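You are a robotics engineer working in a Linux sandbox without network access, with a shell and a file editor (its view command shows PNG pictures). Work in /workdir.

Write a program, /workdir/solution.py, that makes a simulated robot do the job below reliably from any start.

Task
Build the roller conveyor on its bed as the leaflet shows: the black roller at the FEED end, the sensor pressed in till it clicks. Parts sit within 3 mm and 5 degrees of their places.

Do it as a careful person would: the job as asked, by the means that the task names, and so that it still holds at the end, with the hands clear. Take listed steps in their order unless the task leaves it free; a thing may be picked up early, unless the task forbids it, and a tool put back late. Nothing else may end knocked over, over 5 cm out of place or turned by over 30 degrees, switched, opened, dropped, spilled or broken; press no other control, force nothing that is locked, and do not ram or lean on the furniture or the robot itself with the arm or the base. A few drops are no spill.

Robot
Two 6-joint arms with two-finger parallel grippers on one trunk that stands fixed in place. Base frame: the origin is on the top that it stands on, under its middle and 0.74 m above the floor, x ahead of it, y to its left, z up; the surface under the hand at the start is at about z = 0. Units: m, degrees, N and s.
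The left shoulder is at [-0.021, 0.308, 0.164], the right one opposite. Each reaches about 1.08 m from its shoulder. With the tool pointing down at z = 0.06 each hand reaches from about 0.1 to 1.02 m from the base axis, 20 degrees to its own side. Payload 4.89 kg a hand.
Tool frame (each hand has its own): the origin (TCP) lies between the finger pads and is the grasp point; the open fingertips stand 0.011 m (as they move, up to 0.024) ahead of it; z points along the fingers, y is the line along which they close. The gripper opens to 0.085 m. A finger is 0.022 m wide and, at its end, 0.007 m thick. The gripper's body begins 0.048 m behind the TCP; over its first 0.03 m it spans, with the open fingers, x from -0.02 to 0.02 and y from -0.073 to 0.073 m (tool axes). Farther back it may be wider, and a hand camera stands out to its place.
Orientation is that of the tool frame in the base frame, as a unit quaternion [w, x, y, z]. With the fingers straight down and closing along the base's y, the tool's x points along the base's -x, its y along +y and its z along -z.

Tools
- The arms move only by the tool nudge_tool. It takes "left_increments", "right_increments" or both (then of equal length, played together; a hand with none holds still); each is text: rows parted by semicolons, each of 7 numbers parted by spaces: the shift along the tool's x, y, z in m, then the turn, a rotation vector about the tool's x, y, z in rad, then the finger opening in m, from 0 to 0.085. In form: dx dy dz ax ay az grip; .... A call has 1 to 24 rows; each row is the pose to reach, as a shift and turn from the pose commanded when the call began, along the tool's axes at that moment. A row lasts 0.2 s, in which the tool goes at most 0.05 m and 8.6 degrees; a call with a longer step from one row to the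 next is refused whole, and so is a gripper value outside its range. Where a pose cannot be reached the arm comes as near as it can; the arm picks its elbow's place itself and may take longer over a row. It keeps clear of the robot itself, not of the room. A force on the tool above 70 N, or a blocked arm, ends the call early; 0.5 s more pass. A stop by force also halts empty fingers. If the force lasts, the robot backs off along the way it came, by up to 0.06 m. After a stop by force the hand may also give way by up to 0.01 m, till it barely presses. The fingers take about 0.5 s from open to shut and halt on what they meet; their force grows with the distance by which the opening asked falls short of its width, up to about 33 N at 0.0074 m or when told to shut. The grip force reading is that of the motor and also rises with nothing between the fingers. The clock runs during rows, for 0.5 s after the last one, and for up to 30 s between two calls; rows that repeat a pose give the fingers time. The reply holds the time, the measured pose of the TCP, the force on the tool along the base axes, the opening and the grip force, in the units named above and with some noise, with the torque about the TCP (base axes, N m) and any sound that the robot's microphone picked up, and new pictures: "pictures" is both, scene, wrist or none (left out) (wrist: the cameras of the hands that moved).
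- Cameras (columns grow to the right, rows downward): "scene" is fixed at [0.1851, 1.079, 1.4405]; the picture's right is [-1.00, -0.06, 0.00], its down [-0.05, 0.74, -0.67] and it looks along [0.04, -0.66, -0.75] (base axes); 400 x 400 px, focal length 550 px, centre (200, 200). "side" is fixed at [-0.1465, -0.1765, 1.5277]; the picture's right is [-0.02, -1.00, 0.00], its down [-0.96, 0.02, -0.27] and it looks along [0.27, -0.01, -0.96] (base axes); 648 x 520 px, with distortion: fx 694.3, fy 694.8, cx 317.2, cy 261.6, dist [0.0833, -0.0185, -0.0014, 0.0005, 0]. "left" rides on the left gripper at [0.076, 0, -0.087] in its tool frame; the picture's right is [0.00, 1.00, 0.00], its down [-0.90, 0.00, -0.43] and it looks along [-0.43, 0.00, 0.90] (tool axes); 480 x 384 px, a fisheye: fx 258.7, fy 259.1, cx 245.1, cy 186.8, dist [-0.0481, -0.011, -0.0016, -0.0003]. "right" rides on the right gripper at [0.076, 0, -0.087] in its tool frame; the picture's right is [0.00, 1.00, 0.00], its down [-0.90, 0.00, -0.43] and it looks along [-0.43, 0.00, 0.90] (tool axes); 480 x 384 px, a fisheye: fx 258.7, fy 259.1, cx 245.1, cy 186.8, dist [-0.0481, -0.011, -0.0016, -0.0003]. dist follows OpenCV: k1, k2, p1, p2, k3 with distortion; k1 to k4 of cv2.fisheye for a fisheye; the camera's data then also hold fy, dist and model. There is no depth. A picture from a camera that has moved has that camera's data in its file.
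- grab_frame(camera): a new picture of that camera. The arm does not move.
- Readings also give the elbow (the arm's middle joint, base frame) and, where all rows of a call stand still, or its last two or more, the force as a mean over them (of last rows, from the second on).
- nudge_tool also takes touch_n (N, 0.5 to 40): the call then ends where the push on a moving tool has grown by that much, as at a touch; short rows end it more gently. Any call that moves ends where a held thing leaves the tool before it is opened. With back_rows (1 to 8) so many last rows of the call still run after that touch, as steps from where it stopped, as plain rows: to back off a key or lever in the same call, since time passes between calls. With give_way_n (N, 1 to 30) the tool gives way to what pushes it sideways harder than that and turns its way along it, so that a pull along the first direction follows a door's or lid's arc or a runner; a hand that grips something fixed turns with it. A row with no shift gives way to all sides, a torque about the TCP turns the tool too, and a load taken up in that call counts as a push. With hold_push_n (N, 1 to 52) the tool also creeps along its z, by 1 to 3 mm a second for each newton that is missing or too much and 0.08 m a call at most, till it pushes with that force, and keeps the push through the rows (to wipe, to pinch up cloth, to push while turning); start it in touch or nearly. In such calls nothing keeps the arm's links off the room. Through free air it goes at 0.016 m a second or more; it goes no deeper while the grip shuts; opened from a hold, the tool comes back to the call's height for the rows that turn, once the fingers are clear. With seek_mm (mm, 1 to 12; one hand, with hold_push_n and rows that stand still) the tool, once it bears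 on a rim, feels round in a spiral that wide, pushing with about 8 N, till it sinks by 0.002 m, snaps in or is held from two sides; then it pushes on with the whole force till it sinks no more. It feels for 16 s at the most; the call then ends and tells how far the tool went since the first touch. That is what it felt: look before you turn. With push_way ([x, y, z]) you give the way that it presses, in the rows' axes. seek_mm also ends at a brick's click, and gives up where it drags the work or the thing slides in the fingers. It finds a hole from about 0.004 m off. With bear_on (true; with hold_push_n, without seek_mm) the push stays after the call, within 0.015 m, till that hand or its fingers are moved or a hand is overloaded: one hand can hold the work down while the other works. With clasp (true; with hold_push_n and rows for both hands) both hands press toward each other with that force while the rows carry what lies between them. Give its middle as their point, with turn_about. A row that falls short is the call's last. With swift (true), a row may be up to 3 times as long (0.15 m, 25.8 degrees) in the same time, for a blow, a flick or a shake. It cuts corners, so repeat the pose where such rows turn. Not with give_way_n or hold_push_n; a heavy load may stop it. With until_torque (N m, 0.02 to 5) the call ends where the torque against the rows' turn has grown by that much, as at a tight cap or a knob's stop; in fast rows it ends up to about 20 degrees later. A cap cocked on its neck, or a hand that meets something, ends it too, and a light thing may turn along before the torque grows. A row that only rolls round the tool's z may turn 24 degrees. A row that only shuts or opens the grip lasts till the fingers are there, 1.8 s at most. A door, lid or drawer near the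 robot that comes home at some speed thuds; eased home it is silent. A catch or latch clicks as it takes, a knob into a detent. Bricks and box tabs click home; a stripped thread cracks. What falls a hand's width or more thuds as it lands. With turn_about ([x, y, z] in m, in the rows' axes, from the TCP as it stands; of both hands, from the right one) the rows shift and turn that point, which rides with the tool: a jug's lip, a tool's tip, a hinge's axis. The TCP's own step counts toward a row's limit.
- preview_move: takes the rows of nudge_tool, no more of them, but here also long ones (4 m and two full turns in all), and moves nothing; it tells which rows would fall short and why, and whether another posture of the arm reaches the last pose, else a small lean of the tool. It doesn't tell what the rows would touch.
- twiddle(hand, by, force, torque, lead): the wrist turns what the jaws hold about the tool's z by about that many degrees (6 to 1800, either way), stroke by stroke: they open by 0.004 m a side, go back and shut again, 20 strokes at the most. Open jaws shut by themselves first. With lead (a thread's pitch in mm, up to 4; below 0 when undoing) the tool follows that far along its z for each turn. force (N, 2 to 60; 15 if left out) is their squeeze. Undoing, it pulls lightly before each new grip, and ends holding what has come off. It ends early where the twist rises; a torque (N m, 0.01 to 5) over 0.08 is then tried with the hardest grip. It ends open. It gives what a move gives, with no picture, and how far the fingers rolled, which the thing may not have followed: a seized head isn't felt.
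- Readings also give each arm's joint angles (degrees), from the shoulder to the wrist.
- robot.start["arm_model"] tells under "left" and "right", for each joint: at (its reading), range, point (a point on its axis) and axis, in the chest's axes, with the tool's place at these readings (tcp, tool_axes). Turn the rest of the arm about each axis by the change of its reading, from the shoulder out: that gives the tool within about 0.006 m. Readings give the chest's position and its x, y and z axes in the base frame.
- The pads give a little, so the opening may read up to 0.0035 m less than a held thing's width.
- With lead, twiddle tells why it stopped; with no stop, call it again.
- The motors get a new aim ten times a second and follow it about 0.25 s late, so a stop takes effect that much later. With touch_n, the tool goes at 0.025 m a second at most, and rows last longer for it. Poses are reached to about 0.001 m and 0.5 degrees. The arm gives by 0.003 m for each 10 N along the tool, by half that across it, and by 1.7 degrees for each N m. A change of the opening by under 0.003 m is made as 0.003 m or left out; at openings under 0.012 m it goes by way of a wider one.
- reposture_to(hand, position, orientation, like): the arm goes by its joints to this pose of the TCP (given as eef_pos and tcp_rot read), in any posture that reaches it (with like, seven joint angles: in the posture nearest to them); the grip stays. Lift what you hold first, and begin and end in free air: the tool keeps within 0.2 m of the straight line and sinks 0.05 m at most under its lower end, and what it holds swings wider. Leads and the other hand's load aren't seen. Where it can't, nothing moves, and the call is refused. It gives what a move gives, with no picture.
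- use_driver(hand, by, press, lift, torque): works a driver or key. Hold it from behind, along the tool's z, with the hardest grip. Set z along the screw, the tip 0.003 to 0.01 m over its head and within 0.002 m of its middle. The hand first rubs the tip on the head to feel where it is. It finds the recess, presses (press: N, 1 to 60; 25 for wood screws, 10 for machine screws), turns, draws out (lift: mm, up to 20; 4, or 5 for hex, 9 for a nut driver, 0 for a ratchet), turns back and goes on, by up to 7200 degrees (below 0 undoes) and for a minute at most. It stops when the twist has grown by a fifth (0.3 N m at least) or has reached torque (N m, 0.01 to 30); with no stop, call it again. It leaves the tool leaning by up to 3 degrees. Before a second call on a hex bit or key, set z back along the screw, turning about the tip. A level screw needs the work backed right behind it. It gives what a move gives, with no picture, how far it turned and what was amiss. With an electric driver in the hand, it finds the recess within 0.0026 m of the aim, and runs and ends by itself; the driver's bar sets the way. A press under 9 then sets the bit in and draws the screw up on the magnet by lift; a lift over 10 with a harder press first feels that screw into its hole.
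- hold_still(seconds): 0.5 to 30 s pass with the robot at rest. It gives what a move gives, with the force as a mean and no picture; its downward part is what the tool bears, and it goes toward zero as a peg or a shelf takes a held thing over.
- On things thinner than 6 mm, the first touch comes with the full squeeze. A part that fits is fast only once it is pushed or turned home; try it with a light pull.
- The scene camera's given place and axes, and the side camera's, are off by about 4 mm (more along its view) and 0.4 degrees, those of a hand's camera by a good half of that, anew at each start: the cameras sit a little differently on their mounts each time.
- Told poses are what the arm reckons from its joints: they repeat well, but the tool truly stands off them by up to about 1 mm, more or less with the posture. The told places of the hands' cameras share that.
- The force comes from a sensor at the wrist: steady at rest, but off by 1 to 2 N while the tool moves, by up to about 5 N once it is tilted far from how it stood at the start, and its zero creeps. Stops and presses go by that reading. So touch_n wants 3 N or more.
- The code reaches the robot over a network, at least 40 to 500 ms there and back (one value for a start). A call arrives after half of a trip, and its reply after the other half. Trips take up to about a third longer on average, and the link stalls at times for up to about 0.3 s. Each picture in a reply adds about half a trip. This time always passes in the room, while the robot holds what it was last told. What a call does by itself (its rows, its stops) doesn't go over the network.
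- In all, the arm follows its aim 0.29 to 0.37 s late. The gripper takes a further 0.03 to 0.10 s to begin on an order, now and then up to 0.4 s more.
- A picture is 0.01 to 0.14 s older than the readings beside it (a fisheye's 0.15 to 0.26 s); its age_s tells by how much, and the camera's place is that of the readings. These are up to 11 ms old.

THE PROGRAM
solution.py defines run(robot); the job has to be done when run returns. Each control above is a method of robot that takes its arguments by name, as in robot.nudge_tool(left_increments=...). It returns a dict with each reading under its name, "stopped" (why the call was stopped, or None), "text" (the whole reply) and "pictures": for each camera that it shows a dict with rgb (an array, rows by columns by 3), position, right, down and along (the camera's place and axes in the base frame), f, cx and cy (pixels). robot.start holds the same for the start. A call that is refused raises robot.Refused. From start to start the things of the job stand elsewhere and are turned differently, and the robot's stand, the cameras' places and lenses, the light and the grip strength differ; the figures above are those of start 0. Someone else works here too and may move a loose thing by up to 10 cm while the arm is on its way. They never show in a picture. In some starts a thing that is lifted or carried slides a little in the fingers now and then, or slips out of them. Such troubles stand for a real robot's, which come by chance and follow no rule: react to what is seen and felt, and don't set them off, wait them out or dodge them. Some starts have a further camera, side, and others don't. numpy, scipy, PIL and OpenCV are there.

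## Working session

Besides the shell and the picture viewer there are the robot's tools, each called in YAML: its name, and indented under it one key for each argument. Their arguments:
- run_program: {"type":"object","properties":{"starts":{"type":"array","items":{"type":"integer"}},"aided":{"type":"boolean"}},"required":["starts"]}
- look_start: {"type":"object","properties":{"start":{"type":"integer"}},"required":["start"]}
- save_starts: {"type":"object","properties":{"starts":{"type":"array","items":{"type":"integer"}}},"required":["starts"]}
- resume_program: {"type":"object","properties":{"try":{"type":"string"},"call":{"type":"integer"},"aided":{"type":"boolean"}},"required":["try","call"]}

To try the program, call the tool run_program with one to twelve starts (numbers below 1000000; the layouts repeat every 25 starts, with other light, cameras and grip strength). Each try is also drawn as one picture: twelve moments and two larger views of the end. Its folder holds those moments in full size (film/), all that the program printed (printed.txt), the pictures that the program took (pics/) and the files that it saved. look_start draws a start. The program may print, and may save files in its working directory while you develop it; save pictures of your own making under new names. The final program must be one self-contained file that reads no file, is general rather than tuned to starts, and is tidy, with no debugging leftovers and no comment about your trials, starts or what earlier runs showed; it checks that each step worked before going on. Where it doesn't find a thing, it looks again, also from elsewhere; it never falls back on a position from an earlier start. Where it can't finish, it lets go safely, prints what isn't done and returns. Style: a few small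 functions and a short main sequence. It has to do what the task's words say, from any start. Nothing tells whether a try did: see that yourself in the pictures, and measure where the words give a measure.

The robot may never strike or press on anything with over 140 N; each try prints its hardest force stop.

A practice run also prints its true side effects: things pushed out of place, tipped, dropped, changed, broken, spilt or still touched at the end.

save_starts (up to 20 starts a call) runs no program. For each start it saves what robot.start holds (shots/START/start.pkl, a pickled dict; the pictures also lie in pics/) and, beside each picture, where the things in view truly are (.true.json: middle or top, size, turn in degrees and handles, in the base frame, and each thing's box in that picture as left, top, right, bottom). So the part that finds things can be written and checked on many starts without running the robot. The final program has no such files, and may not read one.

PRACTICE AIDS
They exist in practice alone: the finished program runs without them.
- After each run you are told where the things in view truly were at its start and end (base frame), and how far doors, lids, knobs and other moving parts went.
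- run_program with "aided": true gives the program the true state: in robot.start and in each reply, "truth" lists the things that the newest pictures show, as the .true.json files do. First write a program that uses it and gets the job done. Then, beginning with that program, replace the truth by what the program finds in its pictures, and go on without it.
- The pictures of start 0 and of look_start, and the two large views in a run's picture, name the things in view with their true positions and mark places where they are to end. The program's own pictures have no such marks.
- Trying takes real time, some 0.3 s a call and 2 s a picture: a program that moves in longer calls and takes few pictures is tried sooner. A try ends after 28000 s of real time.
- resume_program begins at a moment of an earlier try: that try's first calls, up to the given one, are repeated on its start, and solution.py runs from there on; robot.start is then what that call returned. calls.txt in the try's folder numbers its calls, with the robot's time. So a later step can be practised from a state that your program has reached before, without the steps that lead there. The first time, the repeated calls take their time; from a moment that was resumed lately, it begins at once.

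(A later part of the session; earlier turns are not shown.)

```bash
cd /workdir; cat src/b_parts.py src/d_motion.py
```

```text
from c_arm import *


# ---------------------------------------------------------------- the parts (tables in millimetres)

CELL = 3 * MM


@dataclass(eq=False)
class Kind:
    """A sort of part: its shape, how it can lie, and where it can be pinched."""
    name: str
    colour: str
    solids: Solids
    rests: list         # poses in which it lies on the table, each with the height to look for it at
    twins: list = ()    # turns after which it fits its seat just as well
    pinches: list = ()  # point between the pads, closing axis, width, depths past the point, and cost
    entry: float = 0.0  # how far it slides into its seat
    marks: Solids = None

    @property
    def least_share(self):
        """How much of its surface must show its colour; fixtures and grey parts are told by their edges."""
        return 0.1 if self.marks else 0.25 if self.colour in ("silver", "white") else 0.6

    def edges(self):
        """Points along the outer edges of its boxes, and their directions."""
        solids = self.solids + (self.marks or Solids())
        spacing = np.clip(solids.halves.max() / 30, 1.5 * MM, 6 * MM)
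        points, ways = [np.zeros((0, 3))], [np.zeros((0, 3))]
        for (pose, half, radius), axis in itertools.product(solids, range(3)):
            count = int(max(2 * half[axis] / spacing, min(half[axis] / MM, 5)) + 0.5) * (radius == 0)
            along, one, two = np.roll(np.eye(3), -axis, axis=0)
            line = np.outer((np.arange(count) + 0.5) / max(count, 1) * 2 - 1, along * half * 0.95)
            for a, b in itertools.product((-1, 1), repeat=2):
                edge = line + (a * one + b * two) * half
                filled = sum(solids.distance(apply(pose, edge + (c * one + d * two) * 0.2 * MM)) < 0
                             for c, d in itertools.product((-1, 1), repeat=2))
                points.append(apply(pose, edge[filled == 1]))
                ways.append(np.tile(pose[:3, axis], (len(points[-1]), 1)))
        return np.concatenate(points), np.concatenate(ways)

    def outline(self, eye):
        """Its edges, together with the contours of its round bodies as seen from an eye."""
        lines = [self.edges]
        for pose, half, radius in self.solids:
            if radius:
                points, ways = rod_contour(apply(inverse(pose), eye), half[0] + radius / 2, radius)
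                lines.append((apply(pose, points), ways @ pose[:3, :3].T))
        return [np.concatenate(column) for column in zip(*lines)]

    def core(self):
        """Points just under its surface."""
        points = self.solids.grown(-1.5 * MM).shell(np.clip(self.solids.halves.max() / 15, 3 * MM, 8 * MM))
        return points[self.solids.distance(points) < -MM]

    def section(self, pose, height):
        """A template of its cut at a height: positive on the part, negative in a band round it."""
        points = level_grid(np.linalg.norm(apply(pose, self.core)[:, :2], axis=1).max() + 0.015, height)
        distance = self.solids.at(pose).distance(points)
        inside = np.clip(0.5 - distance / CELL, 0, 1)
        band = (distance > 1.5 * MM) & (distance < 11 * MM)
        return np.float32(inside / inside.sum() - band / band.sum())

    def grasps(self):
        """Each way to hold it: a cost, the tool's pose in the part's axes, and the width."""
        headings = {"x": turn("z", 90), "y": np.eye(4), "z": turn("x", 90)}
        return [(cost + 0.25 * rank, shift(*np.multiply(point, MM)) @ headings[axis] @ turn("y", angle) @ flip
                 @ shift(z=depth * MM - fingertip(width * MM)), width * MM)
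                for point, axis, width, depths, cost in self.pinches for rank, depth in enumerate(depths)
                for angle in range(0, 360, 15) for flip in HALF_TURN]

    def templates(self):
        """For each way to lie: the pose, and a template for each of some heights."""
        return [(pose, {height * MM: self.section(pose, height * MM)}) for pose, height in self.rests]


def level_grid(reach, height):
    """A square of points round the z axis, rows along y and columns along x."""
    size = int(reach / CELL)
    y, x = np.mgrid[-size:size + 1, -size:size + 1] * CELL
    return np.stack([x, y, np.full_like(x, height)], -1)


def rod_contour(eye, half_length, radius):
    """The two sides and the two rims of a cylinder on the x axis, and their directions."""
    facing = np.arctan2(eye[2], eye[1])
    spread = np.arccos(min(radius / np.hypot(*eye[1:]), 1))
    stations = np.arange(MM - half_length, half_length, 2 * MM)
    rim = np.arange(0, 2 * np.pi, 2 * MM / radius)
    angles = np.r_[np.repeat([facing - spread, facing + spread], len(stations)), rim, rim]
    x = np.r_[stations, stations, np.repeat([-half_length, half_length], len(rim))]
    ways = np.c_[0 * x, -np.sin(angles), np.cos(angles)]
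    ways[:2 * len(stations)] = 1, 0, 0
    return np.c_[x, radius * np.cos(angles), radius * np.sin(angles)], ways


def socket(x, y, half_x, half_y, low, high, wall):
    """Four walls round a hole."""
    return blocks(*[span for s in (-1, 1) for span in (
        (x + s * half_x, x + s * (half_x - wall), y - half_y, y + half_y, low, high),
        (x - half_x + wall, x + half_x - wall, y + s * half_y, y + s * (half_y - wall), low, high))])


def cylinder(half_length, radius):
    """A capsule along x that stands for a cylinder: half of each round end counts toward its length."""
    return Solids([np.eye(4)], [(half_length - radius / 2) * MM, 0, 0], [radius * MM])


def lying(axis, degrees, lift):
    return shift(z=lift * MM) @ turn(axis, degrees)


NOTCHES = (-100, -60, -20, 20, 60, 100)
HALF_TURN = [np.eye(4), turn("z", 180)]
SOCKETS = (joined(socket(x, y, 14, 9, 12, 24, 3) for x in (-90, 90) for y in (-40, 40))
           + joined(socket(40, y, 13, 9, 12, 24, 3) for y in (-68, 68)) + socket(145, 0, 11, 24, 12, 24, 3))
BED = Kind("bed", "black", SOCKETS, [(np.eye(4), 20)], marks=blocks((-160, 160, -85, 85, 0, 12)))

TEETH = list(itertools.pairwise((-131.5, *NOTCHES, 131.5)))
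FRAME = Kind(
    "side frame", "blue",
    blocks((-128, 128, -5, 5, 14, 36), (-100, -80, -5, 5, 0, 14), (80, 100, -5, 5, 0, 14),
           *[(a + 3.5, b - 3.5, -5, 5, 36, 47) for a, b in TEETH],
           *[(max(a + 5.5, -128) - 2 * (a < -130), b - 5.5 + 2 * (b > 130), -5, 5, 47, 50) for a, b in TEETH],
           (-120.5, -115.5, -2.5, 2.5, 50, 62), (115.5, 120.5, -2.5, 2.5, 50, 62)),
    rests=[(shift(z=8 * MM), 42), (lying("x", 90, 5), 8)], twins=HALF_TURN, entry=12 * MM,
    pinches=[((x, 0, 36), "y", 10, (14, 6), abs(x) / 50) for x in (0, -40, 40, -80, 80)])

ROLLER_SHAPE = cylinder(32.8, 12) + cylinder(44.7, 2.5)
BLACK_ROLLER, SILVER_ROLLER = (Kind(
    f"{colour} roller", colour, ROLLER_SHAPE, rests=[(shift(z=15 * MM), 15)], twins=HALF_TURN, entry=13 * MM,
    pinches=[((x, 0, 0), "y", 24, (5, 1, -2), abs(x) / 20) for x in (0, -14, 14)])
    for colour in ("black", "silver"))

RAIL = Kind(
    "guide rail", "yellow",
    blocks((-112, 112, -6, 6, 0, 16)) + joined(socket(x, 0, 8, 6, 0, 16, 2.75) for x in (-118, 118)),
    rests=[(np.eye(4), 13), (lying("x", 90, 6), 10)], twins=HALF_TURN, entry=12 * MM,
    pinches=[((x, 0, 8), "y", 12, (5, 2, -1), abs(x) / 80) for x in (0, -40, 40, -80, 80)])

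END_STOP = Kind(
    "end stop", "red", blocks((-6, 6, -28, 28, 16, 72), (-6, 6, -20, 20, 0, 16)),
    rests=[(shift(z=8 * MM), 70), (lying("y", 90, 6), 10)], twins=HALF_TURN, entry=12 * MM,
    pinches=[((0, 0, 58), "x", 12, (12, 6), 0)])

ARCH = Kind(
    "sensor arch", "orange",
    blocks((-9, 9, -73, -63, 0, 100), (-9, 9, 63, 73, 0, 100), (-15, 15, -73, 73, 100, 108))
    + socket(0, 0, 16, 16, 108, 116, 3.5),
    rests=[(shift(z=2 * MM), 107), (lying("y", 90, 14), 18)], twins=HALF_TURN, entry=12 * MM,
    pinches=[((0, 0, 108), "x", 32, (10, 5), 0)] + [((0, y, 104), "x", 30, (9,), 1) for y in (-40, 40)]
    + [((0, y, z), "y", 10, (8, 4), 2) for y in (-68, 68) for z in (60, 72, 82)])

SENSOR = Kind(
    "sensor", "white", blocks((-12, 12, -12, 12, -15, 15)),
    rests=[(lying("y", 90, 12), 21)], twins=[turn("z", angle) for angle in (0, 90, 180, 270)], entry=8 * MM,
    pinches=[((0, 0, z), axis, 24, (8, 4, 0), (z - 2) / 20) for z in (2, 5.5, 8) for axis in "xy"])

SHEET = turn("x", 62)
PRINTS = blocks((35, 165, 10, 82, -4, 4), (-150, -50, 28, 72, -4, 4), (-185, -120, 112, 145, -4, 4),
                (-98, -48, 112, 150, -4, 4), (15, 80, 112, 145, -4, 4), (102, 175, 98, 118, -4, 4)).at(SHEET)
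LEAFLET = Kind("leaflet", "ink", blocks((-210, 210, 0, 300, -3, 0)).at(SHEET), [],
               marks=blocks((35, 165, 10, 82, 0, 0.5)).at(SHEET))


def leaflet_templates():
    """The pictures on the lower part of the sheet, and the paper between them."""
    grids = [level_grid(0.24, height * MM) for height in (6, 20, 35, 50, 65, 80, 95, 110, 125, 145)]
    sheet = np.array([np.abs(LEAFLET.solids.distance(points)) < CELL for points in grids])
    ink = sheet & np.array([PRINTS.distance(points) < 0 for points in grids])
    weights = np.float32(ink / ink.sum() - (sheet & ~ink) / (sheet & ~ink).sum())
    return [(np.eye(4), {points[0, 0, 2]: template for points, template in zip(grids, weights)})]


LEAFLET.templates = leaflet_templates()
from c_arm import *


class Slipped(Setback):
    """The part left the fingers."""


def between(start, goal, count):
    """Poses along the straight way from one pose to another, without the first."""
    step = offset(start, goal)
    return [start @ twist(step * k / count) for k in range(1, count + 1)]


def densify(waypoints):
    """Postures along straight joint moves through the waypoints."""
    legs = [np.linspace(a, b, int(np.abs((b - a) * [1.6, 1.6, 1.2, 0.8, 0.8, 0.4]).max() / 0.035) + 2)[1:]
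            for a, b in itertools.pairwise(waypoints)]
    return np.concatenate([waypoints[:1], *legs])


def rows_along(tools, stride=0.04):
    """Poses along a path, spaced for the robot's rows and eased at both ends."""
    errors = np.array([pose_error(a, b) for a, b in itertools.pairwise(tools)])
    clock = np.r_[0, np.cumsum(np.maximum(errors[:, 0] / stride, errors[:, 1] / 7.5) + 1e-6)]
    pace = np.ones(int(np.ceil(clock[-1])) + 2)
    pace[[0, -1]] = 0.5
    rows = []
    for time in np.cumsum(pace) / pace.sum() * clock[-1]:
        k = min(np.searchsorted(clock, time), len(clock) - 1) - 1
        share = (time - clock[k]) / (clock[k + 1] - clock[k])
        rows.append(tools[k] @ twist(offset(tools[k], tools[k + 1]) * share))
    return rows


class Arm(Linkage):
    """One arm: its readings, its moves and its camera."""

    def __init__(self, robot, side):
        super().__init__(np.add(robot.start["arm_model"][side]["point"][0], robot.start["chest position"]))
        self.robot, self.side = robot, side
        self.other = None
        self.grip = WIDE_OPEN
        self.load = None
        self.camera_error = np.eye(4)
        self.white = np.median(robot.start["pictures"][side]["rgb"][40:200, 120:360], axis=(0, 1)) * 1.2
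        self.read(robot.start)
        self.mount = inverse(self.pose) @ told_pose(robot.start["pictures"][side])

    def read(self, reply):
        w, x, y, z = reply[self.side + "_tcp_rot"]
        self.pose = shift(*reply[self.side + "_eef_pos"])
        self.pose[:3, :3] = Rotation.from_quat([x, y, z, w]).as_matrix()
        self.opening = reply[self.side + "_grip_width"]
        self.force = np.array(reply[self.side + "_ft_force"])
        self.torque = np.array(reply[self.side + "_wrist_torque"])
        self.text = reply["text"]

    @property
    def posture(self):
        return self.solve(self.pose, strict=False)

    def body(self, posture=None):
        posture = self.posture if posture is None else posture
        return self.solids(posture, self.opening)

    def rows(self, poses):
        """The poses as the robot's rows; past half a turn the rotation vectors run on without a jump."""
        steps = np.array([offset(self.pose, pose) for pose in poses])
        for last, step in itertools.pairwise(steps[:, 3:]):
            step[:] = min(step, step - 2 * np.pi * unit(step), key=lambda vector: np.linalg.norm(vector - last))
        return {self.side + "_increments": ";".join(" ".join(f"{v:.5f}" for v in (*step, self.grip)) for step in steps)}

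    def follow(self, poses, **guards):
        """Runs through the poses and settles; tells why it stopped early, or None."""
        poses = [*poses, poses[-1], poses[-1]]
        size = int(np.ceil(len(poses) / np.ceil(len(poses) / 24)))
        for first in range(0, len(poses), size):
            batch = poses[first:first + size]
            reply = self.robot.nudge_tool(**self.rows(batch), **guards)
            self.read(reply)
            if reply["stopped"]:
                return reply["stopped"]
            if pose_error(self.pose, batch[-1])[0] > 0.012:
                return "fell short"
            if first + size < len(poses):
                self.pose = batch[-1]
        return None

    def glide(self, goal, stride=0.025, **guards):
        """A straight move."""
        return self.follow(rows_along([self.pose, goal], stride), **guards)

        self.grip = float(np.clip(opening, 0, WIDE_OPEN))
        self.follow([self.pose] * 2)

    def reaches(self, poses):
        """Asks the robot whether it would follow a path from where it stands."""
        picks = np.unique(np.linspace(0, len(poses) - 1, 24).round().astype(int))
        try:
            reply = self.robot.preview_move(**self.rows([poses[k] for k in picks]))
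        except self.robot.Refused:
            return False
        if "fall short" in reply["text"]:  # dev
            log("    preview:", reply["text"][:260])  # dev
        return "fall short" not in reply["text"]

    def gaps(self, postures, obstacles, opening, load=None, others=None):
        """For each posture, the gaps to the robot itself and to the obstacles."""
        tools, links = self.forward(postures)
        points, room = hand_points(round(opening, 3))
        if load is not None:
            extra, extra_room = load.skin(0.02)
            points, room = np.r_[points, extra], np.r_[room, extra_room]
        hand = points @ tools[:, :3, :3].transpose(0, 2, 1) + tools[:, None, :3, 3]
        beads = link_beads(links)
        own = self.self_gap(links, beads, hand, room)
        first = LINK_BEADS[0]
        groups = (beads[:, first:], np.repeat(LINK_RADII, LINK_BEADS)[first:]), (hand, room)
        others = MAST + (self.other.body() if others is None else others)
        free = np.ones(len(tools))
        for points, room in groups:
            own, free = np.minimum(own, others.gap(points, room)), np.minimum(free, obstacles.gap(points, room))
        return own, free

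    def raised(self, tool, height, way):
        """The posture with the tool drawn along a way until it is at that height, or None."""
        rise = max(height - tool[2, 3], 0) / max(way[2], 0.5)
        return self.solve(shift(*way * rise) @ tool)

    def detours(self, goal, height):
        """Lists of postures to pass on the way to a goal, the plainest first."""
        if pose_error(self.pose, goal)[0] < 0.09:
            yield []
        ends = [[self.raised(tool, level, way) for level in (height, height + 0.1)
                 for way in (UP, -tool[:3, 2])] for tool in (self.pose, goal)]
        ends = [[posture for posture in end if posture is not None] for end in ends]
        yield from (list(pair) for pair in itertools.product(*ends))
        yield []
        random = np.random.default_rng(0)
        middle = (self.posture + self.solve(goal)) / 2
        for _ in range(120):
            via = np.clip(middle + random.normal(size=6) * [0.4, 0.3, 0.4, 0.4, 0.3, 0.8], *POSTURE_RANGE)
            first, last = ([end[random.integers(len(end))]] if end and random.random() < 0.8 else [] for end in ends)
            yield [*first, via, *last]

    def route(self, goal, obstacles, then=()):
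        """Tool poses of a clear way to a goal, from which the poses in then can be reached too."""
        end = self.solve(goal)
        if end is None:
            return None
        load = self.load and self.load.solids
        own, free = self.gaps([self.posture, end], obstacles, self.opening, load)
        if own[1] < 0.003 or free[1] < 0.002:
            log("    route: goal blocked", own[1], free[1])  # dev
            return None
        hanging = max(-apply(goal, load.skin(0.1)[0])[:, 2].min() + goal[2, 3], 0.03) if load else 0.03
        refusals = 0
        for vias in self.detours(goal, 0.15 + hanging):
            path = densify([self.posture, *vias, end])
            tools = self.forward(path)[0]
            from_ends = [np.linalg.norm(tools[:, :3, 3] - tools[k, :3, 3], axis=1) * 0.15 - 0.002 for k in (0, -1)]
            needs = [np.minimum(np.minimum(gap[0] + from_ends[0], gap[1] + from_ends[1]), 0.022) for gap in (own, free)]
            if all(np.all(gap >= need[::stride]) for stride in (5, 1) for gap, need in
                   zip(self.gaps(path[::stride], obstacles, self.opening, load), needs)):
                if self.reaches([*rows_along(tools, 0.1), *then]):
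                    return list(tools)
                refusals += 1
                if refusals == 3:
                    break
        log("    route: none", own, free, np.degrees(self.posture).round(), np.degrees(end).round())  # dev
        return None

    def travel(self, goal, obstacles, then=()):
        """Goes to a pose round the obstacles; tells whether there was a way."""
        tools = self.route(goal, obstacles, then)
        if tools is None:
            return False
        stopped = self.follow(rows_along([self.pose, *tools[1:]]))
        if stopped:
            raise Setback(f"the {self.side} arm stopped on its way: {stopped}")
        return True

    def aimed(self, eye, target, heading=0.0):
        """The tool pose that puts the camera at eye, facing a target, the fingers toward a heading."""
        along = unit(np.subtract(target, eye))
        right = unit(np.cross(turn("z", heading)[:3, 0], along))
        camera = shift(*eye)
        camera[:3, :3] = np.c_[right, np.cross(along, right), along]
        return camera @ inverse(self.mount)


def told_pose(picture):
    pose = shift(*picture["position"])
    pose[:3, :3] = Rotation.from_matrix(np.c_[picture["right"], picture["down"], picture["along"]]).as_matrix()
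    return pose
```

```bash
cd /workdir; cat src/e_vision.py src/f_cell.py src/g_plan.py
```

```text
from b_parts import *
from d_motion import *


# ---------------------------------------------------------------- seeing

def ramp(values, low, high):
    return np.clip((values - low) / (high - low), 0, 1)


class View:
    """A picture from a hand camera, with the pixels that the robot covers marked."""

    def __init__(self, picture, arm, blockers):
        self.arm, self.told = arm, told_pose(picture)
        self.centre = np.array([picture["cx"], picture["cy"]])
        self.focal = np.array([picture["f"], picture["fy"]])
        self.lens = np.r_[picture["dist"][3::-1], 1]
        self.image = cv2.GaussianBlur(picture["rgb"].astype(np.float32), (0, 0), 0.7)
        self.clear = self.uncovered(blockers)
        self.evidence = {}

    @property
    def pose(self):
        return self.told @ self.arm.camera_error

    def uncovered(self, blockers):
        height, width = self.image.shape[:2]
        flat = (np.mgrid[1.5:height:4, 1.5:width:4][::-1].reshape(2, -1).T - self.centre) / self.focal
        table = np.linspace(0, 1.4, 50)
        angle = np.interp(np.hypot(*flat.T), table * np.polyval(self.lens, table ** 2), table)
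        rays = np.c_[unit(flat) * np.sin(angle)[:, None], np.cos(angle)] @ self.pose[:3, :3].T
        eye = self.pose[:3, 3]
        ends = eye + rays * (eye[2] - 0.02) / np.maximum(-rays[:, 2:], 0.2)
        apart = [Solids(*solid) for solid in blockers if Solids(*solid).distance(eye) > 0.005]
        clear = (angle < 0.98) & ~joined(apart).hides(eye, ends)
        clear = cv2.erode(np.float32(clear).reshape(height // 4, -1), np.ones((3, 3)))
        return cv2.resize(clear, (width, height), interpolation=cv2.INTER_NEAREST)

    def project(self, points):
        """Pixels of points given in the camera's axes."""
        radius = np.hypot(points[..., 0], points[..., 1]) + 1e-9
        angle = np.minimum(np.arctan2(radius, points[..., 2]), 1.4)
        scale = angle * np.polyval(self.lens, angle ** 2) / radius
        return points[..., :2] * scale[..., None] * self.focal + self.centre

    def pixels(self, points):
        return self.project(apply(inverse(self.pose), points))

    def shows(self, colour):
        """For each pixel, from 0 to 1, how much it looks like a part of that colour."""
        if colour not in self.evidence:
            self.evidence[colour] = np.float32(colour_evidence(self.image / self.arm.white, colour))
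        return self.evidence[colour]


def sample(image, pixels):
    """Image values at a list or a table of pixels; zero outside."""
    if pixels.size == 0:
        return np.zeros(pixels.shape[:-1] + image.shape[2:])
    values = cv2.remap(image, np.float32(pixels if pixels.ndim == 3 else pixels[None]), None, cv2.INTER_LINEAR)
    return values if pixels.ndim == 3 else values[0]


HUES = {"blue": (229, 14, 0.3), "yellow": (49, 7, 0.4), "orange": (19, 7, 0.48), "red": (0, 7, 0.3)}


def colour_evidence(image, colour):
    hue, saturation, value = cv2.split(cv2.cvtColor(np.float32(image), cv2.COLOR_RGB2HSV))
    if colour in HUES:
        middle, width, palest = HUES[colour]
        off = np.abs((hue - middle + 180) % 360 - 180)
        return ramp(off, width + 4, width) * ramp(saturation, palest, palest + 0.12)
    grey = ramp(saturation, 0.35, 0.15)
    return {"black": ramp(value, 0.6, 0.35) * ramp(saturation, 0.45, 0.25),
            "vivid": cv2.dilate(ramp(saturation, 0.56, 0.62), np.ones((7, 7))),
            "silver": grey * ramp(np.log(value + 0.01), -1.0, 0.7),
            "white": grey * ramp(np.log(value + 0.01), -0.4, 0.5),
            "ink": ramp(np.log(image.min(2) + 0.01), 0, -1.4)}[colour]


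def find_edges(view, pixels, normals, reach, shiny):
    """How far along each normal the likeliest edge lies, and its contrast; on shiny parts hue counts most."""
    steps = np.arange(-reach - 1.5, reach + 1.51, 0.5)
    profile = sample(view.image, pixels[:, None] + steps[:, None] * normals[:, None])
    change = profile[:, 2:] - profile[:, :-2]
    if shiny:
        change = 2.5 * change - 2 * change.mean(2, keepdims=True)
    slope = np.linalg.norm(change, axis=2) / np.sqrt(profile[:, 1:-1].sum(2) + 30)
    before, peak, after = slope[:, :-2], slope[:, 1:-1], slope[:, 2:]
    steps = steps[2:-2]
    merit = np.minimum(peak, 1.5) * np.exp(-(steps / reach) ** 2) * (peak >= before) * (peak > after)
    best = np.arange(len(pixels)), merit.argmax(1)
    bend = np.minimum(before[best] - 2 * peak[best] + after[best], -1e-6)
    return steps[best[1]] + np.clip(0.25 * (before[best] - after[best]) / bend, -0.5, 0.5), peak[best] * (merit[best] > 0)


def visible_edges(kind, view, in_camera, screens):
    """The edge points of a part that a view shows, and their directions."""
    eye = inverse(in_camera)[:3, 3]
    points, ways = kind.outline(eye)
    seen = sample(view.clear, view.project(apply(in_camera, points))) > 0.99
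    seen &= np.abs(np.sum(unit(points - eye) * ways, axis=1)) < 0.97
    points, ways = points[seen], ways[seen]
    screens = screens.at(inverse(view.pose @ in_camera)) + kind.solids + (kind.marks or Solids())
    seen = ~screens.hides(eye, points)
    return points[seen], ways[seen]


def fit_edges(kind, views, in_camera, spread, screens=Solids(), reaches=(6, 4, 3, 2, 1.5, 1.5)):
    """Finds the parameters for which in_camera(parameters, view) lays the part's edges on the pictures'.

    The parameters start at zero, give or take the spread. Returns them and the share of edges found.
    """
    state, spread = np.zeros(len(spread)), np.asarray(spread)
    for stage, reach in enumerate(reaches):
        if stage % 3 == 0:
            edges = [visible_edges(kind, view, in_camera(state, view), screens) for view in views]
        slopes, misses, contrasts = [], [], []
        for view, (points, ways) in zip(views, edges):
            if len(points) > 5:
                pose = in_camera(state, view)
                pixels = view.project(apply(pose, points))
                normals = unit(view.project(apply(pose, points + ways * 1e-4)) - pixels)[:, ::-1] * [1, -1]
                moved = np.array([apply(in_camera(state + step, view), points) for step in np.diag(spread) * 0.01])
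                slopes.append(np.sum((view.project(moved) - pixels) * normals, axis=2).T * 100)
                miss, contrast = find_edges(view, pixels, normals, reach, kind is SILVER_ROLLER)
                misses.append(miss)
                contrasts.append(contrast)
        if sum(map(len, misses)) < 20:
            return state, 0.0
        slopes, misses, contrasts = map(np.concatenate, (slopes, misses, contrasts))
        step = np.zeros(len(state))
        for _ in range(4):
            weights = ramp(contrasts, 0.15, 0.8) / (1 + ((misses - slopes @ step) / (0.3 * reach)) ** 2) / reach ** 2
            step = np.linalg.solve(slopes.T * weights @ slopes + np.eye(len(state)),
                                   slopes.T * weights @ misses - state / spread)
        state = state + step * spread
    return state, np.mean((np.abs(misses - slopes @ step) < 1) * ramp(contrasts, 0.15, 0.45))


@dataclass(eq=False)
class Thing:
    """A part, or a fixture, where it was last seen."""
    kind: Kind
    pose: np.ndarray
    support: float = 0.0            # the share of its edges that the pictures bore out
    views: list = field(default_factory=list)

    @property
    def solids(self):
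        return (self.kind.solids + (self.kind.marks or Solids())).at(self.pose)

    @property
    def middle(self):
        return apply(self.pose, self.kind.core.mean(0))


def plan_view(views, colour, points):
    """A colour's evidence on a level grid, averaged over the views that see each point."""
    total, weights = np.full(points.shape[:2], 0.002), np.full(points.shape[:2], 0.01)
    for view in views:
        pixels, eye = view.pixels(points), view.pose[:3, 3]
        seen, evidence = sample(view.clear, pixels), sample(view.shows(colour), pixels)
        if colour in ("silver", "white"):
            seen *= 1 - sample(view.shows("vivid"), pixels)
            disc = cv2.getStructuringElement(cv2.MORPH_ELLIPSE, (13, 13))
            evidence = np.clip(3 * cv2.morphologyEx(np.maximum(evidence, seen < 0.9), cv2.MORPH_TOPHAT, disc), 0, 1)
        weight = seen * (eye[2] / np.linalg.norm(points - eye, axis=2)) ** 4 / eye[2]
        total += weight * evidence
        weights += weight
    return np.float32(total / weights)


def candidates(kind, views, area):
    """Poses within an area (x0, x1, y0, y1) at which the kind's templates match, the best first."""
    y, x = np.mgrid[area[2]:area[3]:CELL, area[0]:area[1]:CELL]
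    found = []
    for rest, templates in kind.templates:
        plans = {height: plan_view(views, kind.colour, np.stack([x, y, np.full_like(x, height)], -1))
                 for height in templates}
        size = len(next(iter(templates.values())))
        symmetric = all(np.allclose(t, t[::-1, ::-1], atol=1e-5) for t in templates.values())
        yaws = np.arange(-110, -69, 4) if kind is LEAFLET else np.arange(0, 180 if symmetric else 360, 270 / size)
        best, best_yaw = np.zeros(x.shape, np.float32), np.zeros(x.shape)
        for yaw in yaws:
            spin = cv2.getRotationMatrix2D((size // 2, size // 2), -yaw, 1)
            match = sum(cv2.filter2D(plans[height], -1, cv2.warpAffine(template, spin, (size, size)),
                                     borderType=cv2.BORDER_REPLICATE) for height, template in templates.items())
            best_yaw[match > best] = yaw
            best = np.maximum(best, match)
        peaks = (best == cv2.dilate(best, np.ones((11, 11)))) & (best > 0.08)
        found += [(best[k], shift(x[k], y[k]) @ turn("z", best_yaw[k]) @ rest) for k in zip(*np.nonzero(peaks))]
    return sorted(found, key=lambda match: -match[0])


def refit(thing, views, screens=Solids(), spread=(0.005, 0.005, 0.003, 0.04, 0.04, 0.08), **options):
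    """The thing with its pose fitted to the views."""
    pivot = shift(*thing.middle)
    rest = inverse(pivot) @ thing.pose
    state, support = fit_edges(thing.kind, views, lambda state, view: inverse(view.pose) @ pivot @ twist(state) @ rest,
                               spread, screens, **options)
    return Thing(thing.kind, pivot @ twist(state) @ rest, support, views)


def colour_share(thing, views, screens=Solids()):
    """How much of the thing's visible surface has its colour."""
    points = apply(thing.pose, thing.kind.core)
    values = []
    for view in views:
        pixels = view.pixels(points)
        seen = (sample(view.clear, pixels) > 0.99) & ~screens.hides(view.pose[:3, 3], points)
        values.append(sample(view.shows(thing.kind.colour), pixels[seen]))
    values = np.concatenate(values)
    return values.sum() / (len(values) + 5)


def nearest_views(views, point, count):
    """The closest views that have a clear sight of the point's surroundings."""
    around = point + 0.03 * np.array([[0, 0, 0], [1, 0, 0], [-1, 0, 0], [0, 1, 0], [0, -1, 0]])
    views = [view for view in views if sample(view.clear, view.pixels(around)).mean() > 0.3]
    return sorted(views, key=lambda view: np.linalg.norm(view.pose[:3, 3] - point))[:count]


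def find(kind, count, views, area, known=Solids()):
    """Up to so many things of a kind that the views show apart from what is known, the surest first."""
    found, tries = [], 0
    for match, pose in candidates(kind, views, area):
        guess = Thing(kind, pose)
        if np.mean(known.distance(apply(pose, kind.core)) < 0) > 0.15:
            continue
        thing = refit(guess, nearest_views(views, guess.middle, 8), known)
        share = colour_share(thing, thing.views, known)
        if thing.support > 0.35 and share > kind.least_share:
            found.append((thing.support + (match if kind.colour in ("silver", "white") else share), thing))
        tries += 1
        if tries == count * len(kind.templates) + 4:
            break
    things = []
    for _, thing in sorted(found, key=lambda entry: -entry[0]):
        if all(other.solids.distance(apply(thing.pose, kind.core)).min() > 0 for other in things):
            things.append(thing)
    return things[:count]
from e_vision import *


# ---------------------------------------------------------------- the workplace

KIT = {FRAME: 2, RAIL: 2, END_STOP: 1, ARCH: 1, BLACK_ROLLER: 1, SENSOR: 1, SILVER_ROLLER: 5}
TABLE = blocks((-1000, 1500, -1500, 1500, -100, 0))
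WALLS = blocks((410, 900, -1500, 1500, 0, 2000), (-1000, 900, -1200, -735, 0, 2000))
UNSEEN_ROOM = blocks((-500, 900, -1000, 1200, -50, 50), (560, 700, -600, 400, 0, 220),
                     (680, 900, -1000, 1200, 0, 1500), (-500, 900, -900, -640, 0, 1500))
TENT = blocks((-210, 210, 0, 300, -40, 0)).at(SHEET) + blocks((-210, 210, 120, 195, 0, 230))
PARK_HEADINGS = (0.3, 1.2, -0.5, 2.0)


class Cell:
    """The two arms, their pictures, and where everything was last seen."""

    def __init__(self, robot):
        self.robot = robot
        self.arms = left, right = Arm(robot, "left"), Arm(robot, "right")
        left.other, right.other = right, left
        self.views, self.loose, self.placed = [], [], []
        self.bed = self.leaflet = None

    def things(self, but=None):
        """The solids of everything on the table."""
        fixtures = [self.bed.solids, TENT.at(self.leaflet.pose).grown(0.01)]
        return joined(fixtures + [thing.solids for thing in self.loose + self.placed if thing is not but])

    def obstacles(self, but=None, floor=0.0):
        if self.leaflet is None:
            return UNSEEN_ROOM
        return TABLE.grown(floor) + WALLS.at(shift(*self.bed.pose[:2, 3])) + self.things(but)

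    def go(self, arm, goal, then=()):
        """Travels to a pose, well above the parts' low wooden holders; tells whether there was a way."""
        return arm.travel(goal, self.obstacles(floor=0.018), then)

    def snap(self, arm):
        picture = self.robot.grab_frame(camera=arm.side)["pictures"][arm.side]
        self.views.append(View(picture, arm, (arm.body() + arm.other.body() + MAST).grown(0.001)))
        return self.views[-1]

    def park(self, arm, heading=PARK_HEADINGS[0]):
        goal = arm.tool(park_posture(arm, heading))
        if pose_error(arm.pose, goal)[0] > 0.01 and not self.go(arm, goal):
            raise Setback(f"the {arm.side} arm finds no way to its parking place")

    def survey(self, height=0.45, ahead=0.38):
        """Pictures of the whole table, from two stations for each arm."""
        inner, outer = sorted(self.arms, key=lambda arm: abs(arm.pose[1, 3]))
        views = []
        for arm, y in (outer, 0.48), (inner, 0.16), (inner, 0.48), (outer, 0.16):
            for reach in 0.21, -0.09:
                if self.go(arm, arm.aimed((ahead, y * arm.mirror, height), (ahead + reach, y * arm.mirror, 0))):
                    views.append(self.snap(arm))
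        return views

    def calibrate(self, arm):
        """Measures how the camera really sits on its mount, and its white, from several rolls over the bed."""
        self.park(arm.other)
        posture = arm.solve(shift(*self.bed.pose[:2, 3], 0.19) @ turn("y", 180), strict=False)
        for roll in -2.3, -0.8, 0.8, 2.3:
            if self.go(arm, arm.tool([*posture[:5], roll])):
                self.snap(arm)
        views, bed = [view for view in self.views if view.arm is arm], self.bed.pose
        state, support = fit_edges(
            BED, views, lambda state, view: inverse(view.told @ twist(state[6:])) @ bed @ twist(state[:6]),
            [0.01, 0.01, 0.0005, 0.002, 0.002, 0.05, 0.003, 0.003, 0.004, 0.005, 0.005, 0.005],
            reaches=(8, 6, 4, 3, 2, 1.5, 1.5, 1.5))
        if support < 0.5:
            raise Setback(f"the {arm.side} camera cannot be checked on the bed")
        arm.camera_error, self.bed.pose = twist(state[6:]), bed @ twist(state[:6])
        bare = apply(self.bed.pose, np.linspace((-0.06, 0, 0.012), (0.06, 0, 0.012), 30))
        arm.white = np.median([sample(view.image, view.pixels(bare)) for view in views[-3:]], axis=(0, 1))
        for view in views:
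            view.evidence.clear()

    def explore(self):
        """Finds the bed, the leaflet and the parts."""
        for arm in self.arms:
            arm.glide(shift(z=max(0.36 - arm.pose[2, 3], 0.001)) @ arm.pose)
        for height, ahead in (0.45, 0.38), (0.52, 0.33), (0.42, 0.42):
            self.survey(height, ahead)
            beds = find(BED, 1, self.views, (0.05, 0.6, -0.6, 0.6))
            leaflets = find(LEAFLET, 1, self.views, (0.25, 0.8, -0.7, 0.7))
            if beds and leaflets:
                self.bed, self.leaflet = beds[0], leaflets[0]
                break
        else:
            raise Setback("the bed and the leaflet are not in sight")
        self.loose = find(ARCH, 1, self.views, self.table_area())
        for arm in sorted(self.arms, key=lambda arm: abs(arm.pose[1, 3])):
            self.calibrate(arm)
        self.loose = []
        for kind, count in KIT.items():
            self.loose += find(kind, count, self.views, self.table_area(), self.things() + self.bed.solids.grown(0.015))

    def table_area(self):
        x, y = self.bed.pose[:2, 3]
        return x - 0.36, x + 0.42, y - 0.72, y + 0.72

    def look_at(self, point, count=2, distance=0.13, facing=None):
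        """Close pictures of a point, from directions well apart."""
        views = []
        for arm in sorted(self.arms, key=lambda arm: abs(np.linalg.norm(arm.shoulder - point) - 0.42)):
            aims = [shift(*point) @ turn("z", yaw) @ turn(axis, tilt) @ turn("y", 180) @ shift(-0.03, 0, -distance)
                    for yaw in range(0, 360, 45) for axis, tilt in
                    (("y", 0), ("y", -25), ("y", 20), ("x", 30), ("x", -30), ("y", -45))]
            aims = [(aim, arm.solve(aim)) for aim in aims if arm.solve(aim) is not None]
            if aims:
                self.park(arm.other)
                own, free = arm.gaps([posture for _, posture in aims], self.obstacles(), arm.opening)
                blockers = arm.other.body() + arm.foot + MAST + self.things().grown(-0.004).above(point[2] + 0.03)
                aims = [(aim, posture) for (aim, posture), gap in zip(aims, np.minimum(own, free))
                        if gap > 0.02 and not blockers.hides((aim @ arm.mount)[:3, 3], point[None])[0]]
            for _ in range(5):
                if len(views) < count and aims:
                    def cost(entry):
                        eye = (entry[0] @ arm.mount)[:3, 3]
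                        apart = min([np.linalg.norm(eye - view.pose[:3, 3]) for view in views] + [0.14])
                        if facing is not None:
                            apart = 0.5 * unit(eye - point) @ facing
                        return lean(entry[0]) / 40 + np.abs(entry[1] - arm.posture).max() / 4 - apart / 0.04
                    aims.sort(key=cost)
                    if self.go(arm, aims.pop(0)[0]):
                        views.append(self.snap(arm))
            if len(views) == count:
                break
        return views


def park_posture(arm, heading):
    return np.array([heading * arm.mirror, -0.25, 1.6, 0, 0, 0])
from f_cell import *


# ---------------------------------------------------------------- choosing a grasp

STANDOFF = 0.045
HEADROOM = 0.012


@dataclass
class Transfer:
    """How one arm takes a part to its seat."""
    arm: Arm
    grasp: np.ndarray    # the tool in the part's axes
    twin: np.ndarray     # the part in its seat's axes
    width: float
    opening: float = 0.0
    release: float = 0.0
    park: float = 0.0


def rolled_up(part):
    """The turns about a roller's own axis at which it may be taken; for other parts, no turn."""
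    if part.kind.solids is not ROLLER_SHAPE:
        return [np.eye(4)]
    upright = np.degrees(np.arctan2(-part.pose[2, 1], part.pose[2, 2]))
    return [turn("x", upright + roll) for roll in (0, -15, 15, -30, 30, -45, 45)]


def clearance(arm, tool, rise, obstacles, width, others):
    """The widest safe opening at a tool pose, and the gaps that remain on the ways in and out; or None."""
    tools = [tool, tool @ shift(z=-0.015), tool @ shift(z=-STANDOFF), shift(z=rise / 2) @ tool, shift(z=rise) @ tool]
    postures = [arm.solve(pose) for pose in tools]
    if any(posture is None for posture in postures):
        return None
    for spare, need in (0.022, 0.002), (0.012, 0.002), (0.007, 0.001), (0.0045, -0.0005):
        own, free = arm.gaps(postures, obstacles, width + spare, others=others)
        if own.min() < -0.01 or free.min() < -0.012:
            return None
        if own.min() > 0.006 and free[:3].min() > need:
            return width + spare, own.min(), free[:3].min()
    return None


def transfers(cell, part, seat):
    """The workable ways to carry a part to a seat, about the best first."""
    options = []
    for (cost, grasp, width), roll, twin in itertools.product(part.kind.grasps, rolled_up(part), part.kind.twins):
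        pick, place = part.pose @ roll @ grasp, seat @ twin @ grasp
        if lean(pick) < 62 and lean(place) < 92:
            for arm in cell.arms:
                postures = arm.solve(pick), arm.solve(place)
                if postures[0] is not None and postures[1] is not None:
                    strain = sum(abs(p[5]) / 8 + abs(p[2] - 2) ** 2 / 2 for p in postures)
                    options.append((cost + lean(pick) / 25 + lean(place) / 35 + strain, arm, grasp, roll, twin, width))
    options.sort(key=lambda option: option[0])
    around_part = cell.obstacles()
    around_seat = cell.obstacles(but=part)
    for park in PARK_HEADINGS:
        parked = {arm: arm.other.body(park_posture(arm.other, park)) for arm in cell.arms}
        ready = []
        for cost, arm, grasp, roll, twin, width in options:
            while ready and ready[0][0] < cost:
                yield ready.pop(0)[1]
            rise = part.kind.entry + HEADROOM
            pick = clearance(arm, part.pose @ roll @ grasp, rise, around_part, width, parked[arm])
            place = pick and clearance(arm, seat @ twin @ grasp, rise, around_seat + part.kind.solids.at(seat @ twin),
                                       width, parked[arm])
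            if place:
                cost += 2 * ramp(min(pick[1], place[1]), 0.025, 0.005) + 0.5 * ramp(min(pick[2], place[2]), 0.003, 0)
                ready.append((cost, Transfer(arm, roll @ grasp, twin @ inverse(roll), width, pick[0], place[0], park)))
                ready.sort(key=lambda entry: entry[0])
        yield from (transfer for _, transfer in ready)
```

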